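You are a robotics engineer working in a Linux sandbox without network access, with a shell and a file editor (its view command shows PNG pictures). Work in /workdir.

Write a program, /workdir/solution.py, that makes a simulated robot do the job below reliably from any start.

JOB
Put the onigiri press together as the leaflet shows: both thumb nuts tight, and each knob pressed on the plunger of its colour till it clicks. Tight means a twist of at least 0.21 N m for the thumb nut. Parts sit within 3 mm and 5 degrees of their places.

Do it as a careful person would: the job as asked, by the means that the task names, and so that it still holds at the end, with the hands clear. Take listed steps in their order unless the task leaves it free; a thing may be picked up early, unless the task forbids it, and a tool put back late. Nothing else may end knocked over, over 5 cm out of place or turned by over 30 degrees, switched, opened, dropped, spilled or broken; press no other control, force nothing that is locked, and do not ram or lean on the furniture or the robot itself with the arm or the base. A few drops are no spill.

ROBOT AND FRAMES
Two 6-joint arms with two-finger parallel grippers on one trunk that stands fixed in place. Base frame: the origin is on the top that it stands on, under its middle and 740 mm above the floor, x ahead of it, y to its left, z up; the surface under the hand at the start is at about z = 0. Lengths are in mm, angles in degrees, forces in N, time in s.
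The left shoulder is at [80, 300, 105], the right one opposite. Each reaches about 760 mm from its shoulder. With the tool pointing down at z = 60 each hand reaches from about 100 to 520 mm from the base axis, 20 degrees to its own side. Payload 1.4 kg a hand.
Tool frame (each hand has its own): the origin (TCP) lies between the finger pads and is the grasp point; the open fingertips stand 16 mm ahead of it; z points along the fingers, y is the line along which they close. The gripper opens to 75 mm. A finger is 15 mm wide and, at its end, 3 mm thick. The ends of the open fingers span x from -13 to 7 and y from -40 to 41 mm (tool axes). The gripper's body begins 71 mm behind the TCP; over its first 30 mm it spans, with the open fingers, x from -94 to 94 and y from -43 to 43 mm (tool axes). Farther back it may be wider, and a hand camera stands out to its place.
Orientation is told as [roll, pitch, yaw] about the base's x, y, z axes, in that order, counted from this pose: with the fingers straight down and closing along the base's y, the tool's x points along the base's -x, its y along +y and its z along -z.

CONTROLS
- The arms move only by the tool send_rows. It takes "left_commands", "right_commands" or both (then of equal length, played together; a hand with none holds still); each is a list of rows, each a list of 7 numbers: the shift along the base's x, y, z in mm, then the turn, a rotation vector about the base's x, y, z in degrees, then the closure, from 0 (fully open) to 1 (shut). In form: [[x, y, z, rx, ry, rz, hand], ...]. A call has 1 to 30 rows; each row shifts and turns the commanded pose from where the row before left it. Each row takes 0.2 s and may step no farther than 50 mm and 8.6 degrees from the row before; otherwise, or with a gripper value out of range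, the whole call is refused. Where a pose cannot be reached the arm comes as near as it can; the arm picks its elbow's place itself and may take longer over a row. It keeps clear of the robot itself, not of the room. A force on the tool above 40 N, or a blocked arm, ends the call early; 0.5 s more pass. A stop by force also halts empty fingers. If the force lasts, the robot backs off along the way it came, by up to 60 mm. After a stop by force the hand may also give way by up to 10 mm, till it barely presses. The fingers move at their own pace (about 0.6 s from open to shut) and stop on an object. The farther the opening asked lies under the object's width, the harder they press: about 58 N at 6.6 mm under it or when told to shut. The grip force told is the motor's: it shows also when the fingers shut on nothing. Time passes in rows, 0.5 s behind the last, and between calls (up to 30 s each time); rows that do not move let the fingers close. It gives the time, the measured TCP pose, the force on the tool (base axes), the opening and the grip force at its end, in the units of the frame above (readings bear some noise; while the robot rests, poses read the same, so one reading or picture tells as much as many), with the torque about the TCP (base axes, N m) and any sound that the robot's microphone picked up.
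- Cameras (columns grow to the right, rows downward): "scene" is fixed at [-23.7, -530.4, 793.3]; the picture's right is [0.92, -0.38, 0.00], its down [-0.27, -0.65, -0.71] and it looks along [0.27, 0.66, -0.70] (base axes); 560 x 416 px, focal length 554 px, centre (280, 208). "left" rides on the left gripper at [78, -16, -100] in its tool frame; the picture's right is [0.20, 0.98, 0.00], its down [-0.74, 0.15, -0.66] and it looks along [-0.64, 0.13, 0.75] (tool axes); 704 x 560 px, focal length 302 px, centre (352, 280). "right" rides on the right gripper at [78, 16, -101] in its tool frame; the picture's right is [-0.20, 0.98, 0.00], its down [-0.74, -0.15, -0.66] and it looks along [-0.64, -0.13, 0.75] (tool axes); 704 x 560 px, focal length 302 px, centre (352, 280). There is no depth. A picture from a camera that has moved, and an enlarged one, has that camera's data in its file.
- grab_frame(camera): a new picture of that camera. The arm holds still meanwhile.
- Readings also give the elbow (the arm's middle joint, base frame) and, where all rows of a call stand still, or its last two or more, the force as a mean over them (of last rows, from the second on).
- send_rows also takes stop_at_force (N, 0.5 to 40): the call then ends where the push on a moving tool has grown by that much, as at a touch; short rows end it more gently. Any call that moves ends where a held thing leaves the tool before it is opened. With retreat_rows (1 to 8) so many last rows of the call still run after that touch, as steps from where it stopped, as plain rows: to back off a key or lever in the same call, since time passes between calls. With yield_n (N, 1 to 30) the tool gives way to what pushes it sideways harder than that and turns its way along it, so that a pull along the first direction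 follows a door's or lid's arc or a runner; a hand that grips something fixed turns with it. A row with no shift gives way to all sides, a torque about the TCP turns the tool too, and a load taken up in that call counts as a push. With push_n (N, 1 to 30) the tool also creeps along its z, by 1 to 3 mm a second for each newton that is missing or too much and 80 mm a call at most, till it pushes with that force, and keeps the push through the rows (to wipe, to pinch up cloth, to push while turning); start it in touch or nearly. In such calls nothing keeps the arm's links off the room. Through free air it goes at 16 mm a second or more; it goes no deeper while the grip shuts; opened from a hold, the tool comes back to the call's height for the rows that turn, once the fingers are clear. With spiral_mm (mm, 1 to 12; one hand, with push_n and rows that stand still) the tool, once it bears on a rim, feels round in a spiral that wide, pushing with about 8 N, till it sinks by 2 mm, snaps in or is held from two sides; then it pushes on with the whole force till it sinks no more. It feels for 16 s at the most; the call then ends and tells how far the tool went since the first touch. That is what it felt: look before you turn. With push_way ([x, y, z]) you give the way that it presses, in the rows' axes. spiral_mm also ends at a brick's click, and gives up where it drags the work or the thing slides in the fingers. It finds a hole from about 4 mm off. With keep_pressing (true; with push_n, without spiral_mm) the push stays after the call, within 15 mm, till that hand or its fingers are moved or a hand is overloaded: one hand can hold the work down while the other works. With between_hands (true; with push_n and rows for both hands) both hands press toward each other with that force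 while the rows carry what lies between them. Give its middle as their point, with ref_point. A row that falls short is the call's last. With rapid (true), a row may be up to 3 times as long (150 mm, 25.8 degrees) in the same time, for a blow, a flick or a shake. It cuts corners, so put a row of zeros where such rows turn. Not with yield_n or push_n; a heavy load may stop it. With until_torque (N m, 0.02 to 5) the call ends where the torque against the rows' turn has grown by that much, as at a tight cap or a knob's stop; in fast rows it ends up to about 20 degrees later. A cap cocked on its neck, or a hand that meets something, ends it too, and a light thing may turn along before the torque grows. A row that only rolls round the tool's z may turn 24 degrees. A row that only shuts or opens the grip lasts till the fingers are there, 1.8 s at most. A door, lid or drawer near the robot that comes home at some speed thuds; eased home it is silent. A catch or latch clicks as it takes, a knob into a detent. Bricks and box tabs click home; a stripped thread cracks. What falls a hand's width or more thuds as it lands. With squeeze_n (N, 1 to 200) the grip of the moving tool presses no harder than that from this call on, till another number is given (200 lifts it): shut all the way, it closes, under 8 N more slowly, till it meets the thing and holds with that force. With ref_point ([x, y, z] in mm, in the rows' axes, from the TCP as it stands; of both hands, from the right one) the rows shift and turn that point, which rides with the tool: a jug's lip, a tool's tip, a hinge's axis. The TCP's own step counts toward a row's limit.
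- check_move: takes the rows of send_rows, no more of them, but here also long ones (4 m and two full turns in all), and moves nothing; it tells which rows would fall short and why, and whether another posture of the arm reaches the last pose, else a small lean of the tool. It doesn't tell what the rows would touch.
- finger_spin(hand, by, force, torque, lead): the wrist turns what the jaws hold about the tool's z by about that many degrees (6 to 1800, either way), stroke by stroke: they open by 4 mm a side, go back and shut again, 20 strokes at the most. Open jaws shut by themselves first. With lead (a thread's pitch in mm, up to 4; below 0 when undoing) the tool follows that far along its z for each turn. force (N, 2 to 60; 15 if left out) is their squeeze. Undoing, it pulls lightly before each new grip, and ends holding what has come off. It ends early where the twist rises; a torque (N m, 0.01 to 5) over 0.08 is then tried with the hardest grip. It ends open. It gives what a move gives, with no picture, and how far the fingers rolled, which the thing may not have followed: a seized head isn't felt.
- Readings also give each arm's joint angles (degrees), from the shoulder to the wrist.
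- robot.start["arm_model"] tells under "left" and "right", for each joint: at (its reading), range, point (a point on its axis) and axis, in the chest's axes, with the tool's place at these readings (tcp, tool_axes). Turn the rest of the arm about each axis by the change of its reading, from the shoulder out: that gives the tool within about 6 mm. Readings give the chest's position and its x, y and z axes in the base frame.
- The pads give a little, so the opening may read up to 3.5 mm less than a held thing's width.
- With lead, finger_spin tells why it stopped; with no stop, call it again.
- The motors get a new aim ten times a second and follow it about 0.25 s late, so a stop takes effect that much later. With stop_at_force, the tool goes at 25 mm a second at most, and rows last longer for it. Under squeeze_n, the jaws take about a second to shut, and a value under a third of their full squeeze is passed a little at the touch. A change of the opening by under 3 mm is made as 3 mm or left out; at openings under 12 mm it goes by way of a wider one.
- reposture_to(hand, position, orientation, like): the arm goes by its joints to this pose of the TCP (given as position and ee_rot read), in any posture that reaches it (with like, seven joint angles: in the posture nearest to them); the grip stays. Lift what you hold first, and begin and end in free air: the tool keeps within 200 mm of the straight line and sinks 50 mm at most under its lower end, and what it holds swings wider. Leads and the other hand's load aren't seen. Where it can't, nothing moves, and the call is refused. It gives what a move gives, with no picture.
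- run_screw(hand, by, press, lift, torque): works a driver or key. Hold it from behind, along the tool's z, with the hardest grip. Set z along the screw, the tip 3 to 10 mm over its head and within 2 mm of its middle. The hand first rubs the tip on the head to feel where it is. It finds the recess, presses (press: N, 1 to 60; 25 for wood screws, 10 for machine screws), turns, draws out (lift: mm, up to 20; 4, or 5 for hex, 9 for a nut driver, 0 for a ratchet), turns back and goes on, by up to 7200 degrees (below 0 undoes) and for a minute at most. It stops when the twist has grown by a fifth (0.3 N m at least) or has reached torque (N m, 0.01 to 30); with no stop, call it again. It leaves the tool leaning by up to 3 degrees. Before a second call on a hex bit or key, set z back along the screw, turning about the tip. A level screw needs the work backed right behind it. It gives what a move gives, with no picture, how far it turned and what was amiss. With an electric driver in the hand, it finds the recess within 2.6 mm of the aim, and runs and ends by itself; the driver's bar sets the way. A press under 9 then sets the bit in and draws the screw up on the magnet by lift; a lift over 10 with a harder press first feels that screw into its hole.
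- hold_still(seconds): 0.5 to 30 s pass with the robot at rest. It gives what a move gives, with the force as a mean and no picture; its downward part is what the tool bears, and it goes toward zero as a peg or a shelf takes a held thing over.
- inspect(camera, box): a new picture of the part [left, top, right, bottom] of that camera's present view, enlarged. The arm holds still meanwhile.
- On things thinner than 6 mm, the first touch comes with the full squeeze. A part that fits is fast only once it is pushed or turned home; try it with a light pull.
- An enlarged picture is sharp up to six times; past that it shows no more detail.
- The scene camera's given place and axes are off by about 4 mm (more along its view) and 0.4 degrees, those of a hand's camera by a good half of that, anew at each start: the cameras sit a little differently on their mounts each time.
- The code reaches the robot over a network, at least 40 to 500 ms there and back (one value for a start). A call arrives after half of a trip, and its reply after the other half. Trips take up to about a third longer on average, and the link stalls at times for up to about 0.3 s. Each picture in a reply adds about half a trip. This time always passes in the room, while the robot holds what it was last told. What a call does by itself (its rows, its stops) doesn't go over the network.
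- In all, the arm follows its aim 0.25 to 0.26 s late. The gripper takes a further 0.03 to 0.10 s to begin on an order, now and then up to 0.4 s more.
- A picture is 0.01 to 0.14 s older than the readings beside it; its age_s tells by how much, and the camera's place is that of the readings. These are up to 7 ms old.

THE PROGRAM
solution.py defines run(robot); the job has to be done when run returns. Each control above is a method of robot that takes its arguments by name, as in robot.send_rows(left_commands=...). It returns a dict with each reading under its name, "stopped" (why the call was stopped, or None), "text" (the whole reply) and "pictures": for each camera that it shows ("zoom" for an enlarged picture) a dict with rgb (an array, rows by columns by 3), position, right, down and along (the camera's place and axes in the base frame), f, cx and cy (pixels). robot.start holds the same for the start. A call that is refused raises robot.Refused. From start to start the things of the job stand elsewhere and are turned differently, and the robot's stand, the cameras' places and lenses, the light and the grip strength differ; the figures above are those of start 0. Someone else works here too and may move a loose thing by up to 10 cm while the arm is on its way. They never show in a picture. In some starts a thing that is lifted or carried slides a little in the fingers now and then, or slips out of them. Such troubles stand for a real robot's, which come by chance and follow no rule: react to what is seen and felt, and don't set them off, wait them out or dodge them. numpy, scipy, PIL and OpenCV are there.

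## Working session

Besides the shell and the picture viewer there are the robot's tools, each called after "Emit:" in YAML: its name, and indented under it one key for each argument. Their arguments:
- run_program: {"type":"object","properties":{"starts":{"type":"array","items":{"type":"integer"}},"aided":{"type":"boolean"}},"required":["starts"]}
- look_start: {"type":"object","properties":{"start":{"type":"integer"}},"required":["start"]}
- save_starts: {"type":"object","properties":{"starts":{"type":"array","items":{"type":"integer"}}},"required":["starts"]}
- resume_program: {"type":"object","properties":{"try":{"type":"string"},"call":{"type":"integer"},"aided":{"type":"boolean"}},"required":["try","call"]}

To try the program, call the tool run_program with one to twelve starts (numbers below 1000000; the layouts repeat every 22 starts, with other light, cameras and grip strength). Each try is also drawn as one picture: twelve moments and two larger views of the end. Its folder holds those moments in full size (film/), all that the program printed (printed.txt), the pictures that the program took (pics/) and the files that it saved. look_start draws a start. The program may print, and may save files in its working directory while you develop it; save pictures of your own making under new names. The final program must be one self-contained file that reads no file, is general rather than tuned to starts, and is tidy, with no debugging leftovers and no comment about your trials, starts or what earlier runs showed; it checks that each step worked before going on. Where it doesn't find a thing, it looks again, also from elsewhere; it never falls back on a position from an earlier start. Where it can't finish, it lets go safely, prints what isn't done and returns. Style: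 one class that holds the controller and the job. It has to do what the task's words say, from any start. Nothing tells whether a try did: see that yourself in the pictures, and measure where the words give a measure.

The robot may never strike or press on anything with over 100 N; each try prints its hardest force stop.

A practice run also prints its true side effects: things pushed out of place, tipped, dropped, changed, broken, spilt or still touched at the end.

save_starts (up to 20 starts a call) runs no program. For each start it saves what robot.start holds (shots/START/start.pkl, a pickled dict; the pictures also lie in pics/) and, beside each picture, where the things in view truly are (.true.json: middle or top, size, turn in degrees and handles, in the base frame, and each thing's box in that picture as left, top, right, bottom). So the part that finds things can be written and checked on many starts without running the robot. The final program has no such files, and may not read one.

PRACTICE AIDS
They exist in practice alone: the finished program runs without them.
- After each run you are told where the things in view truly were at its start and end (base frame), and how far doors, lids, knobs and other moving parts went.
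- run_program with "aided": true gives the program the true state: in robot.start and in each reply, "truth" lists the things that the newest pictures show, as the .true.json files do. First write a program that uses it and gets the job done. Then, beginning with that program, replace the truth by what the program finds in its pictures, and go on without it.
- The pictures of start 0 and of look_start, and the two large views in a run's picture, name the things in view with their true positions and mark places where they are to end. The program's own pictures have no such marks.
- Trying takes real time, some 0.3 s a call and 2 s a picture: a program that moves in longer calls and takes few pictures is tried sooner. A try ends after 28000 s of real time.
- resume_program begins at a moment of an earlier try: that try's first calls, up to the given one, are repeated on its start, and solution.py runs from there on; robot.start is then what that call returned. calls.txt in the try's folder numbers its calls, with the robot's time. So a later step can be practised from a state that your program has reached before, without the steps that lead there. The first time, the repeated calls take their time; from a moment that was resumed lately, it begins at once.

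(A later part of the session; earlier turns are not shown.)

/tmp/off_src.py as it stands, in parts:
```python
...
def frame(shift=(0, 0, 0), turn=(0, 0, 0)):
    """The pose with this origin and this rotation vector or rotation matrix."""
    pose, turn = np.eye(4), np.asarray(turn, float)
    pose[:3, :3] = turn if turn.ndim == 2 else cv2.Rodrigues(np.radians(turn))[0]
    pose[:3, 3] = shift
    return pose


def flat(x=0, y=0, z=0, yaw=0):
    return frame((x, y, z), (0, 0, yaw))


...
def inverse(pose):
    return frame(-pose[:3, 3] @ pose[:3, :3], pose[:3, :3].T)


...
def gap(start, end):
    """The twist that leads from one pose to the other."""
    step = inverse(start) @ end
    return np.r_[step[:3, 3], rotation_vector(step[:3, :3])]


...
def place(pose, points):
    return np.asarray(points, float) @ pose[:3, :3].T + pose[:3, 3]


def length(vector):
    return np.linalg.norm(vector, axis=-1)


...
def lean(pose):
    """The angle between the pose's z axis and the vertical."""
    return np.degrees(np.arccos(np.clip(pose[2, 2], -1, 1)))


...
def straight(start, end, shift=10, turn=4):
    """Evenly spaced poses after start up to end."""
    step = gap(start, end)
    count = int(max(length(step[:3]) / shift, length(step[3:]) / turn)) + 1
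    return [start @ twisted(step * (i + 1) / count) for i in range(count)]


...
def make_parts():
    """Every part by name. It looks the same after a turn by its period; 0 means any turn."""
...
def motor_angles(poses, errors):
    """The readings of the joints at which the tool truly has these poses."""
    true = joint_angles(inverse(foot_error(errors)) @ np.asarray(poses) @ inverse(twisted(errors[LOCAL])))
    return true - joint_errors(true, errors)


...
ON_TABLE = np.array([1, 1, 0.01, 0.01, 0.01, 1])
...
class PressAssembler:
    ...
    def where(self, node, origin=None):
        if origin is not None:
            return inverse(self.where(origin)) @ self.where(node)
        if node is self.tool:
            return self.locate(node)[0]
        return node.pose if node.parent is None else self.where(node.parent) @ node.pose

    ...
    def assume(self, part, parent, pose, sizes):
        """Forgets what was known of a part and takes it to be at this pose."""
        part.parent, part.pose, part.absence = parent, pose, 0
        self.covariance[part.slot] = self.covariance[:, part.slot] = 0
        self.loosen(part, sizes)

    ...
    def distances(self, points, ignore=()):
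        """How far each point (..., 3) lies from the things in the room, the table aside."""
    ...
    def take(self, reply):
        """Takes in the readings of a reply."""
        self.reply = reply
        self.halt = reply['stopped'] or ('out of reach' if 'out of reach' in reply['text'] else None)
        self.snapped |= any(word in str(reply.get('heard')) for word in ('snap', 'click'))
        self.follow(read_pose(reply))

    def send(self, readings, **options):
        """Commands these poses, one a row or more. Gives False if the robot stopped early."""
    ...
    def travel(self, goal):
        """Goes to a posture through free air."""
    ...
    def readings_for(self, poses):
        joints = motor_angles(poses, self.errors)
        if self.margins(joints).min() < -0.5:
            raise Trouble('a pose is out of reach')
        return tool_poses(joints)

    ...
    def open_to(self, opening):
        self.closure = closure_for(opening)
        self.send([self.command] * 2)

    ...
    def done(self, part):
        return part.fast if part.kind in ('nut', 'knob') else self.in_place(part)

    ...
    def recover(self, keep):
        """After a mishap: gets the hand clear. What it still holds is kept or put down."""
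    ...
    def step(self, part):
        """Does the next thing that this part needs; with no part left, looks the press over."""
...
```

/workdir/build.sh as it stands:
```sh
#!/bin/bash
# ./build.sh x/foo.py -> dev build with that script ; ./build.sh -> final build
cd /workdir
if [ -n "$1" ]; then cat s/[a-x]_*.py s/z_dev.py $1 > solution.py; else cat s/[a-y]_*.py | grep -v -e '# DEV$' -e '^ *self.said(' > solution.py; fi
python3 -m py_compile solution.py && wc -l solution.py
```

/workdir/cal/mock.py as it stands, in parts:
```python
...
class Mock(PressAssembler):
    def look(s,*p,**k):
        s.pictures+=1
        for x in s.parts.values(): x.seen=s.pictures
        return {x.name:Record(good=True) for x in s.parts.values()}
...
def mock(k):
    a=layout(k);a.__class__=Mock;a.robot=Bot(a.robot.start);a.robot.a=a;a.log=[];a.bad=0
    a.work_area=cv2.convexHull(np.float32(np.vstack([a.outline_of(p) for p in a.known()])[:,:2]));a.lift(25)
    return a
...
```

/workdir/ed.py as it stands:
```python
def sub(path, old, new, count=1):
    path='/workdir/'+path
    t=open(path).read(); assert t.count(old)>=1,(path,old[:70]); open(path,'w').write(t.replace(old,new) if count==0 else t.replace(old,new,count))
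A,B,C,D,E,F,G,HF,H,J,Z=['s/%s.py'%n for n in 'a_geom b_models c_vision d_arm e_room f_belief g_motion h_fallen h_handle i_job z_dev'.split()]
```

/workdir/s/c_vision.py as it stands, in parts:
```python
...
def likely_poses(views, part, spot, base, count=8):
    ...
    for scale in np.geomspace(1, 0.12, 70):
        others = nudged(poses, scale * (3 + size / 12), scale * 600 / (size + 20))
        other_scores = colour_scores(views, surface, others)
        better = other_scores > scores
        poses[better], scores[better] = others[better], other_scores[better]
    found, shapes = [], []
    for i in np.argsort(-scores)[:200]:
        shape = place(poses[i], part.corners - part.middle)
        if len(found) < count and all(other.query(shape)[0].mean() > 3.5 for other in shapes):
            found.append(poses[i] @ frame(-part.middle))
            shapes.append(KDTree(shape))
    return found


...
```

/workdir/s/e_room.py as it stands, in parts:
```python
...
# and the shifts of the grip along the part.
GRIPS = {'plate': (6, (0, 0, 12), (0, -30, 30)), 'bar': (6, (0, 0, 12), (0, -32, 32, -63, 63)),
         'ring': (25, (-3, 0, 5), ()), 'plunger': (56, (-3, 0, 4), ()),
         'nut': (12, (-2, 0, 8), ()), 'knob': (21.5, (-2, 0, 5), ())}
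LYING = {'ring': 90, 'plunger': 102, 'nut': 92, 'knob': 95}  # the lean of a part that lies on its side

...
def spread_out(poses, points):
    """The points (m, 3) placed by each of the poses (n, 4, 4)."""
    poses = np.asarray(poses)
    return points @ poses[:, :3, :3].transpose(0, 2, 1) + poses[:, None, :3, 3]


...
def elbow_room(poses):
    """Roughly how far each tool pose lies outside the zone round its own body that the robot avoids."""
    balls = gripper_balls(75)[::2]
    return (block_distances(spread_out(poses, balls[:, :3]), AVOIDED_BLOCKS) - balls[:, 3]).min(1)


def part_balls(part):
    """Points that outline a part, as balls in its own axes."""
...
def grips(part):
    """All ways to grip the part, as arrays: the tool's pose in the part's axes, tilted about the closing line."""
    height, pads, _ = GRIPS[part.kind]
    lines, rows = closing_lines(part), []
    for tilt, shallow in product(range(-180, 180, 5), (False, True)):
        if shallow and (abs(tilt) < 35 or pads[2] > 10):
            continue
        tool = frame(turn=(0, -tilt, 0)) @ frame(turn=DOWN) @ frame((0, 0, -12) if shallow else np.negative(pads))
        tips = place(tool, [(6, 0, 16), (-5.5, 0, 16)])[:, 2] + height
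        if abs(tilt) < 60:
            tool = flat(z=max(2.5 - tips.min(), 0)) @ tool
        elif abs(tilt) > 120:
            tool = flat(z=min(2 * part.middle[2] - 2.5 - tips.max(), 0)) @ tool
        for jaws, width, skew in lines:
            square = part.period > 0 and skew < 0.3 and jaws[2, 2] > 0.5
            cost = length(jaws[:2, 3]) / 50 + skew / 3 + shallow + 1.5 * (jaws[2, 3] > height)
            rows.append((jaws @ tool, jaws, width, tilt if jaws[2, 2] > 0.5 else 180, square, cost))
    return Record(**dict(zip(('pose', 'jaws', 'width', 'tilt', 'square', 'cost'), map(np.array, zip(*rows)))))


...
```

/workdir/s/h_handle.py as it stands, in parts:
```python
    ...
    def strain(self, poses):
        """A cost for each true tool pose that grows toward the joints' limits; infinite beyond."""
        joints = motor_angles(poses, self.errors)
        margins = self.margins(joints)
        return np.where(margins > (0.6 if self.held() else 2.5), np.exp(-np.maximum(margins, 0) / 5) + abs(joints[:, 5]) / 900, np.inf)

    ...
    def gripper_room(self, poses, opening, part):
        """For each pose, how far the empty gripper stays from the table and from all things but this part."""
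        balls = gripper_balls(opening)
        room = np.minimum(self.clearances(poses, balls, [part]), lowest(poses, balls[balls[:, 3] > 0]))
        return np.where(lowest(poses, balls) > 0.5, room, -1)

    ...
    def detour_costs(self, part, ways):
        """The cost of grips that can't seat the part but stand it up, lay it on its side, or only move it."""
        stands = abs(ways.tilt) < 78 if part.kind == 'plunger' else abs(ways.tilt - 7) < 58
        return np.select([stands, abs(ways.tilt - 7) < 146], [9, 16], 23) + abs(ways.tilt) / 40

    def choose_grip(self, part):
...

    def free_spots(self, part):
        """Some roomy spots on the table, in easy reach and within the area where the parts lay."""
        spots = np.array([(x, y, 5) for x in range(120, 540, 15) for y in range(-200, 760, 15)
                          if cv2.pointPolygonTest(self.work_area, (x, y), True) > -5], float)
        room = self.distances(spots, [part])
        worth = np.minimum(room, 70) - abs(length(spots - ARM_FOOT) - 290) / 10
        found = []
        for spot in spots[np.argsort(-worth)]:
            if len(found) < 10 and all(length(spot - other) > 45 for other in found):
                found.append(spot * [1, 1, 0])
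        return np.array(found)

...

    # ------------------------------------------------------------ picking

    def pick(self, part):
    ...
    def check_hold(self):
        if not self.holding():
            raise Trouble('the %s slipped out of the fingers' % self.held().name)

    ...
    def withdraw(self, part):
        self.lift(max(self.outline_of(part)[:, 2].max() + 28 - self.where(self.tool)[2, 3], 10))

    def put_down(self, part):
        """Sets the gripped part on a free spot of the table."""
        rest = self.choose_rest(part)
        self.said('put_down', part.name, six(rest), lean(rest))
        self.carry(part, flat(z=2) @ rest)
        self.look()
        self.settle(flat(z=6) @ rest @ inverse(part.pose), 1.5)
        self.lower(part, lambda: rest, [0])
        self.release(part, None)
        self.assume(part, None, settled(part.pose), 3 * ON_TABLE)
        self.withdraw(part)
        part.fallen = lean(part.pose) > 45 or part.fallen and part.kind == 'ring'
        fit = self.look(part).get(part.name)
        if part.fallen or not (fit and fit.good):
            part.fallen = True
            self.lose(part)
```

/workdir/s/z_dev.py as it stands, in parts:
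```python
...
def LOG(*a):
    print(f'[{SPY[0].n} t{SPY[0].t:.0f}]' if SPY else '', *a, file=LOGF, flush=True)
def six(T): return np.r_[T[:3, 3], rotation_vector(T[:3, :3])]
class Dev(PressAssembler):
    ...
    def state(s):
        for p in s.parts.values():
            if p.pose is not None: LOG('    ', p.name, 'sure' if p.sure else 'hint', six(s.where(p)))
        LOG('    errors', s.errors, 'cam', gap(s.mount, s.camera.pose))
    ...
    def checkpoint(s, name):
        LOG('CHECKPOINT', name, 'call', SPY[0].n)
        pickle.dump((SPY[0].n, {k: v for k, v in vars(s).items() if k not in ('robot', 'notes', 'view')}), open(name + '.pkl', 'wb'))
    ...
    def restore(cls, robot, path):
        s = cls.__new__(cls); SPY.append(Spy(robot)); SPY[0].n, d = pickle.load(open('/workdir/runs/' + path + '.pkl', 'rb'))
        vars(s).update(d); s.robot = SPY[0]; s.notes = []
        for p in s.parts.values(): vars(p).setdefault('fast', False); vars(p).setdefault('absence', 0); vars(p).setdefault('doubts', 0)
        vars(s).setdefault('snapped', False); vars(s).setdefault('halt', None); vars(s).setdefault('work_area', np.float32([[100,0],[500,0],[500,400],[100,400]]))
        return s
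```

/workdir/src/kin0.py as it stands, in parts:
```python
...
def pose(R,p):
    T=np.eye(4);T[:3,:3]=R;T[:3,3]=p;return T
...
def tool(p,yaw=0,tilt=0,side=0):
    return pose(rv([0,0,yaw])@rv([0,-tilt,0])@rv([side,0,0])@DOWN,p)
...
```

```bash
cd /workdir; python3 - <<'E'
from ed import *
sub(E,"'plate': (6, (0, 0, 12), (0, -30, 30))","'plate': (6, (0, 0, 12), (0, -30, 30, -82, 82))")
sub(E,"""        for jaws, width, skew in lines:
            square = part.period > 0 and skew < 0.3 and jaws[2, 2] > 0.5
            cost = length(jaws[:2, 3]) / 50 + skew / 3""","""        for jaws, width, skew in lines:
            if abs(jaws[0, 3]) > PLATE_END and abs(tilt) < 90:
                continue
            square = part.period > 0 and skew < 0.3 and jaws[2, 2] > 0.5
            cost = min(length(jaws[:2, 3]) / 50, 1.3) + skew / 3""")
sub(E,"LYING = {","PLATE_END = 70  # a grip this far out serves to turn the plate over\nLYING = {")
s=open(E).read()
s+='''


def laying_over(hold, steepest, last_tilt):
    """Tool poses that lay down a plate, held upside down by one end, from standing on the other.

    The table turns it between the pads. The poses are in the axes of the plate as it then lies.
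    """
    hold = flat(yaw=180 * (hold[0, 3] < 0)) @ hold
    edge, pads = frame((-98, 0, 0)), frame(place(hold, GRIPS['plate'][1]))
    slip = np.degrees(np.arctan2(hold[0, 2], hold[2, 2])) + 177 - last_tilt
    return np.array([edge @ frame(turn=(0, -slope, 0)) @ inverse(edge) @ pads @ frame(turn=(0, -turn, 0)) @ inverse(pads) @ hold
                     for slope, turn in np.linspace((steepest, 0), (3, slip), 12)])
'''
open(E,'w').write(s)
sub(H,"""        return np.select([stands, abs(ways.tilt - 7) < 146], [9, 16], 23) + abs(ways.tilt) / 40
""","""        costs = np.select([stands, abs(ways.tilt - 7) < 146], [9, 16], 23) + abs(ways.tilt) / 40
        shifts = ways.jaws[:, 0, 3]
        return np.where(abs(shifts) > PLATE_END, 14 + 8 * np.sign(shifts) * ways.pose[:, 0, 2], costs)
""")
sub(H,"""can't seat the part but stand it up, lay it on its side, or only move it.""","""can't seat the part but stand it up, lay it over, or only move it.""")
sub(H,"    def free_spots(self, part):","    def free_spots(self, part, count=10):")
sub(H,"if len(found) < 10 and all(","if len(found) < count and all(")
sub(H,"""    # ------------------------------------------------------------ picking
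""","""    def choose_flip(self, plate):
        \"\"\"A free place for laying over a plate that is held by its end, and the tool's poses for that.\"\"\"
        hold, outline = inverse(plate.pose), part_balls(plate)[::3, :3]
        if abs(hold[0, 3]) < PLATE_END - 10 or hold[2, 2] < 0:
            return None
        rests = np.array([flat(*spot, yaw) for spot in self.free_spots(plate, 60) for yaw in range(0, 360, 15)])
        rooms = self.distances(spread_out(rests, outline)).min(1)
        rests, rooms, options = rests[rooms > 10], rooms[rooms > 10], []
        for steepest, last_tilt in product((60, 72, 84), (10, 25, 40)) if len(rests) else ():
            arc = laying_over(hold, steepest, last_tilt)
            poses = rests[:, None] @ np.array([flat(z=20) @ arc[0], *arc, flat(z=30) @ arc[-1]])
            costs = self.strain(poses.reshape(-1, 4, 4)).reshape(len(rests), -1).max(1)
            options += zip(costs + np.maximum(30 - rooms, 0) / 10 + steepest / 40, rests, poses)
        for cost, rest, poses in sorted(options, key=lambda option: option[0]):
            if np.isfinite(cost) and self.gripper_room(poses, 75, plate).min() > 6 and elbow_room(poses).min() > 10:
                return Record(rest=rest, above=poses[0], arc=poses[1:-1])
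        return None

    # ------------------------------------------------------------ picking
""")
sub(H,"""        \"\"\"Sets the gripped part on a free spot of the table.\"\"\"
""","""        \"\"\"Sets the gripped part on a free spot of the table.\"\"\"
        flip = self.choose_flip(part) if part is self.plate else None
        if flip:
            return self.turn_over(part, flip)
""")
s=open(H).read()
s+='''

    def turn_over(self, plate, flip):
        """Stands the plate on its free end and lays it down right side up."""
        self.said('flip', six(flip.rest), lean(flip.above), lean(flip.arc[-1]))
        self.travel(motor_angles([flip.above], self.errors)[0])
        self.check_hold()
        self.look()
        for reading in self.readings_for(flat(z=-3) @ flip.arc):  # DEV
            self.send(straight(self.command, reading))  # DEV
            self.said('arc', gap(self.tool.reading, self.command), self.reply['left_contact_force'], self.reply['left_torque'], self.reply['left_opening'])
        self.open_to(75)
        self.assume(plate, None, flip.rest, 5 * ON_TABLE)
        self.withdraw(plate)
        plate.fallen = True
        self.lose(plate)
'''
open(H,'w').write(s)
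E
tail -c 300 s/e_room.py | cat -A | tail -3; grep -n -B3 "^def laying_over" s/e_room.py; grep -n -B3 "def turn_over" s/h_handle.py
cd cal; cat > f1.py <<'E'
from mock import *
class M2(Mock):
    def find(s,p):
        if not p.sure: p.sure=True; p.fallen=False
    def lose(s,p): pass
    def said(s,*w):
        super().said(*w)
        if w[0] in('flip','put_down'): s.log.append('%s%s'%(w[0],np.r_[w[1][[0,1,5]],w[2],w[3]].round().astype(int) if w[0]=='flip' else ''))
for k in map(int,sys.argv[1:]):
  for mode in range(3):
    t0=time.time();a=mock(k);a.__class__=M2;p=a.plate;rng=np.random.default_rng(k*7+mode)
    flip=frame((0,0,17),(180,0,0))
    if mode==0: p.pose=p.pose@flip
    elif mode==1: p.pose=a.base.pose@flat(rng.uniform(-15,15),rng.uniform(-20,20),26,rng.uniform(-40,40))@flip
    else:
        while True:
            T=a.base.pose@flat(rng.uniform(-150,150),rng.uniform(-200,200),0,rng.uniform(0,360))@flip
            if a.distances(place(T,part_balls(p)[:,:3]),[p]).min()>2: p.pose=T;break
    n=0
    try:
        while not a.done(p) and n<5: a.step(p);n+=1
    except Trouble as t: a.log.append(str(t))
    print(k,mode,'%.0fs'%(time.time()-t0),'OK' if a.done(p) else 'FAIL',*a.log,flush=True)
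E
timeout 500 python3 f1.py 0 1 2 3 19 2>&1 | tail -20 | cut -c1-200
```

```text
    slip = np.degrees(np.arctan2(hold[0, 2], hold[2, 2])) + 177 - last_tilt$
    return np.array([edge @ frame(turn=(0, -slope, 0)) @ inverse(edge) @ pads @ frame(turn=(0, -turn, 0)) @ inverse(pads) @ hold$
                     for slope, turn in np.linspace((steepest, 0), (3, slip), 12)])$
129-
130-
131-
132:def laying_over(hold, steepest, last_tilt):
364-            self.lose(part)
365-
366-
367:    def turn_over(self, plate, flip):
0 0 3s OK mopl:-135/11 flip[450 115  90 105 170] mopl:0/3
0 1 3s OK mopl:155/14 flip[450 115  90  97 170] mopl:0/3
0 2 6s OK mopl:-150/20 put_down mopl:-140/12 flip[450 115  90 100 170] mopl:0/3
1 0 3s OK mopl:-135/11 flip[375 160  90 105 170] mopl:-5/3
1 1 5s OK mopl:-180/17 put_down mopl:-145/12 flip[375 160  90 107 170] mopl:-5/3
1 2 3s OK mopl:-140/11 flip[375 160  90 100 170] mopl:-5/3
2 0 3s OK mopl:-140/11 flip[390 160  90 100 170] mopl:-5/3
2 1 4s OK mopl:-170/15 flip[300 400 135  94 170] mopl:-5/2
2 2 3s OK mopl:-150/13 flip[390 160  90 102 170] mopl:-5/3
3 0 6s OK mopl:-145/14 flip[435 235  90 119 170] mopl:0/2
3 1 7s OK mopl:-150/13 flip[435 235  90 114 170] mopl:0/2
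3 2 7s OK mopl:-140/15 flip[435 235  90 124 170] mopl:0/2
19 0 4s OK mopl:-140/12 flip[465 145  90 100 170] mopl:-5/3
19 1 4s OK mopl:-160/14 flip[ 270  355 -105  104  170] mopl:-5/2
19 2 4s OK mopl:-135/13 flip[465 100  90 105 170] mopl:5/3
```

```bash
cd /workdir; python3 - <<'E'
from ed import *
sub(E,"\n\n\n\ndef laying_over","\n\n\ndef laying_over")
sub(H,"\n\n\n    def turn_over","\n\n    def turn_over")
E
cat > x/flip305.py <<'E'
def run(robot):
    a = Dev.restore(robot, '046_start305/survey'); SPY[0].n = 45
    try:
        a.take(robot.start); a.command = a.tool.reading; p = a.plate; p.mesh = make_parts()[p.name].mesh
        p.pose = flat(370, 190, 0, 90); p.fallen = True; a.lose(p); a.recover(True)
        for i in range(5):
            if not a.done(p): a.step(p); a.checkpoint('step%d' % i)
        print('END', a.done(p))
    except Exception:
        LOG(traceback.format_exc()); a.checkpoint('error'); print('CRASH')
    a.state()
E
./build.sh x/flip305.py
```

```text
2378 solution.py
```

Emit:
resume_program:
  try: "046_start305"
  call: 45

```text
start 305: the program ran to its end; ended at 266 s after 109 calls; force stops 1, the hardest at 43 N; side effects: none; picture: runs/047_start305/film.png
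truly, at the start (base frame, mm): onigiri press base middle [360.0, 195.0, 57.0], turned -87.0 degrees; mould plate middle [467.0, 95.0, 9.0], turned -89.0 degrees; heart ring middle [115.0, 70.0, 18.0], turned 164.0 degrees; heart plunger middle [217.0, 62.0, 45.0], turned 156.0 degrees; triangle ring middle [135.0, 214.0, 18.0], turned -161.0 degrees; triangle plunger middle [380.0, -15.0, 45.0], turned -137.0 degrees; round ring middle [190.0, -70.0, 18.0], turned 151.0 degrees; round plunger middle [298.0, -81.0, 45.0], turned 80.0 degrees; guide bar middle [535.0, 188.0, 6.0], turned -91.0 degrees; pink knob middle [201.0, 385.0, 15.0], turned -27.0 degrees; yellow knob middle [506.0, 373.0, 15.0], turned -125.0 degrees; green knob middle [199.0, 318.0, 15.0], turned -169.0 degrees; thumb nut middle [394.0, 389.0, 9.0], turned 132.0 degrees; thumb nut middle [465.0, 312.0, 9.0], turned -144.0 degrees; green divider middle [320.0, -275.0, 25.0], turned -90.0 degrees; green divider middle [320.0, -235.0, 25.0], turned -90.0 degrees
truly, at the end (base frame, mm): onigiri press base middle [360.0, 195.0, 57.0], turned -87.0 degrees; mould plate middle [222.0, 189.0, 9.0], turned -103.0 degrees; heart ring middle [115.0, 70.0, 18.0], turned 164.0 degrees; heart plunger middle [217.0, 62.0, 45.0], turned 156.0 degrees; triangle ring middle [135.0, 214.0, 18.0], turned -161.0 degrees; triangle plunger middle [380.0, -15.0, 45.0], turned -137.0 degrees; round ring middle [190.0, -70.0, 18.0], turned 151.0 degrees; round plunger middle [298.0, -81.0, 45.0], turned 80.0 degrees; guide bar middle [535.0, 188.0, 6.0], turned -91.0 degrees; pink knob middle [201.0, 385.0, 15.0], turned -27.0 degrees; yellow knob middle [506.0, 373.0, 15.0], turned -125.0 degrees; green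 knob middle [171.0, 342.0, 15.0], turned 111.0 degrees; thumb nut middle [394.0, 389.0, 9.0], turned 132.0 degrees; thumb nut middle [465.0, 312.0, 9.0], turned -144.0 degrees; pink band middle [240.0, -390.0, 50.0], turned -90.0 degrees; bento box middle [370.0, -425.0, 23.0], turned -90.0 degrees
CRASH
```

```bash
cd /workdir; ls /tmp/u4done; tail -60 runs/047_start305/log.txt | cut -c1-220; cat x/flip305.py
```

```text
/tmp/u4done
[143 t250] arc [-97.34   1.61  12.36   3.88 -24.54  -5.19] [2.6, 4.1, 27.3] [0.01, 0.07, -0.05] 55.4
[144 t251] arc [-117.43    4.92   14.86    3.57  -29.98   -6.74] [4.2, 5.5, 36.2] [-0.16, 0.47, 0.07] 55.4
[145 t252]    < send_rows stopped in row 3 (left hand): the force on the tool passed its limit at 43 N (the readings are from after the stop); the commanded pose is now the measured one stops so far: 1, the hardest at 43
[145 t252] arc [0. 0. 0. 0. 0. 0.] [0.2, 0.4, -1.1] [0.06, 0.03, 0.01] 55.4
[146 t256]    < send_rows None stops so far: 1, the hardest at 43 N
[146 t256] arc [ 4.43 -0.45 -1.76  0.01  3.07  2.45] [-2.1, -3.6, 14.1] [0.06, 0.15, 0.06] 55.4
[147 t258]    < send_rows None stops so far: 1, the hardest at 43 N
[148 t259]    < send_rows None stops so far: 1, the hardest at 43 N
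[148 t259] CHECKPOINT step0 call 148
[151 t263]    < send_rows None stops so far: 1, the hardest at 43 N
[151 t263] lag [10.83  5.75 -9.89 -0.6   4.53  2.78]
[152 t264]    < send_rows None stops so far: 1, the hardest at 43 N
[152 t264] lag [10.74  5.8  -9.91 -0.6   4.53  2.78]
[153 t265]    < send_rows None stops so far: 1, the hardest at 43 N
[153 t265] lag [10.74  5.8  -9.91 -0.6   4.53  2.78]
[154 t266]    < send_rows None stops so far: 1, the hardest at 43 N
[154 t266] Traceback (most recent call last):
  File "solution.py", line 2374, in run
    if not a.done(p): a.step(p); a.checkpoint('step%d' % i)
                      ~~~~~~^^^
  File "solution.py", line 2270, in step
    self.fit(part)
    ~~~~~~~~^^^^^^
  File "solution.py", line 2045, in fit
    if self.held() is not part and not self.pick(part):
                                       ~~~~~~~~~^^^^^^
  File "solution.py", line 1782, in pick
    self.find(part)
    ~~~~~~~~~^^^^^^
  File "solution.py", line 1489, in find
    if not part.sure and (part.fallen or not self.survey([part])) and not self.find_fallen(part):
                                                                          ~~~~~~~~~~~~~~~~^^^^^^
  File "solution.py", line 1539, in find_fallen
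    self.view_points(grid, unseen * likely ** 2)
    ~~~~~~~~~~~~~~~~^^^^^^^^^^^^^^^^^^^^^^^^^^^^
  File "solution.py", line 1451, in view_points
    return self.travel(joints[best])
           ~~~~~~~~~~~^^^^^^^^^^^^^^
  File "solution.py", line 1345, in travel
    return self.come_to_rest()
           ~~~~~~~~~~~~~~~~~^^
  File "solution.py", line 1360, in come_to_rest
    raise Trouble('the arm is held back')
RuntimeError: the arm is held back

[154 t266] CHECKPOINT error call 154
[154 t266]      base sure [368.25 196.57  -0.25  -0.03   0.25 -86.91]
[154 t266]      guide bar sure [542.65 188.5    0.04  -0.22  -0.42  88.81]
[154 t266]      heart ring sure [122.17  71.    -0.1    0.04  -0.08 162.89]
[154 t266]      heart plunger sure [223.94  62.72   0.26  -0.05   0.06 156.24]
[154 t266]      pink knob sure [208.86 386.66   0.02   0.04   0.03  -0.54]
[154 t266]      triangle ring sure [141.32 219.05   0.17   0.07  -0.02  78.83]
[154 t266]      triangle plunger sure [385.15 -11.77   0.1   -0.11  -0.08 102.65]
[154 t266]      yellow knob sure [513.72 373.78   0.03   0.02  -0.01  -3.32]
[154 t266]      round ring sure [197.45 -69.04  -0.05   0.08   0.02   2.95]
[154 t266]      round plunger sure [304.99 -81.28   0.01  -0.01  -0.05   3.19]
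[154 t266]      green knob sure [179.43 342.89  -0.18   0.06   0.09   0.01]
[154 t266]      first thumb nut sure [473.01 312.69  -0.05   0.01  -0.01  -6.15]
[154 t266]      second thumb nut sure [402.17 390.11   0.01   0.02  -0.03  -3.6 ]
[154 t266]     errors [-0.07 -0.02  0.02 -2.91 -0.34 -1.32  0.04  0.04  0.2  -2.44  0.53  0.73  0.23 -0.55  0.    0.    0.    0.   -0.    0.   -0.  ] cam [-1.48  2.28 -0.37 -0.23  0.04 -0.01]
def run(robot):
    a = Dev.restore(robot, '046_start305/survey'); SPY[0].n = 45
    try:
        a.take(robot.start); a.command = a.tool.reading; p = a.plate; p.mesh = make_parts()[p.name].mesh
        p.pose = flat(370, 190, 0, 90); p.fallen = True; a.lose(p); a.recover(True)
        for i in range(5):
            if not a.done(p): a.step(p); a.checkpoint('step%d' % i)
        print('END', a.done(p))
    except Exception:
        LOG(traceback.format_exc()); a.checkpoint('error'); print('CRASH')
    a.state()
```

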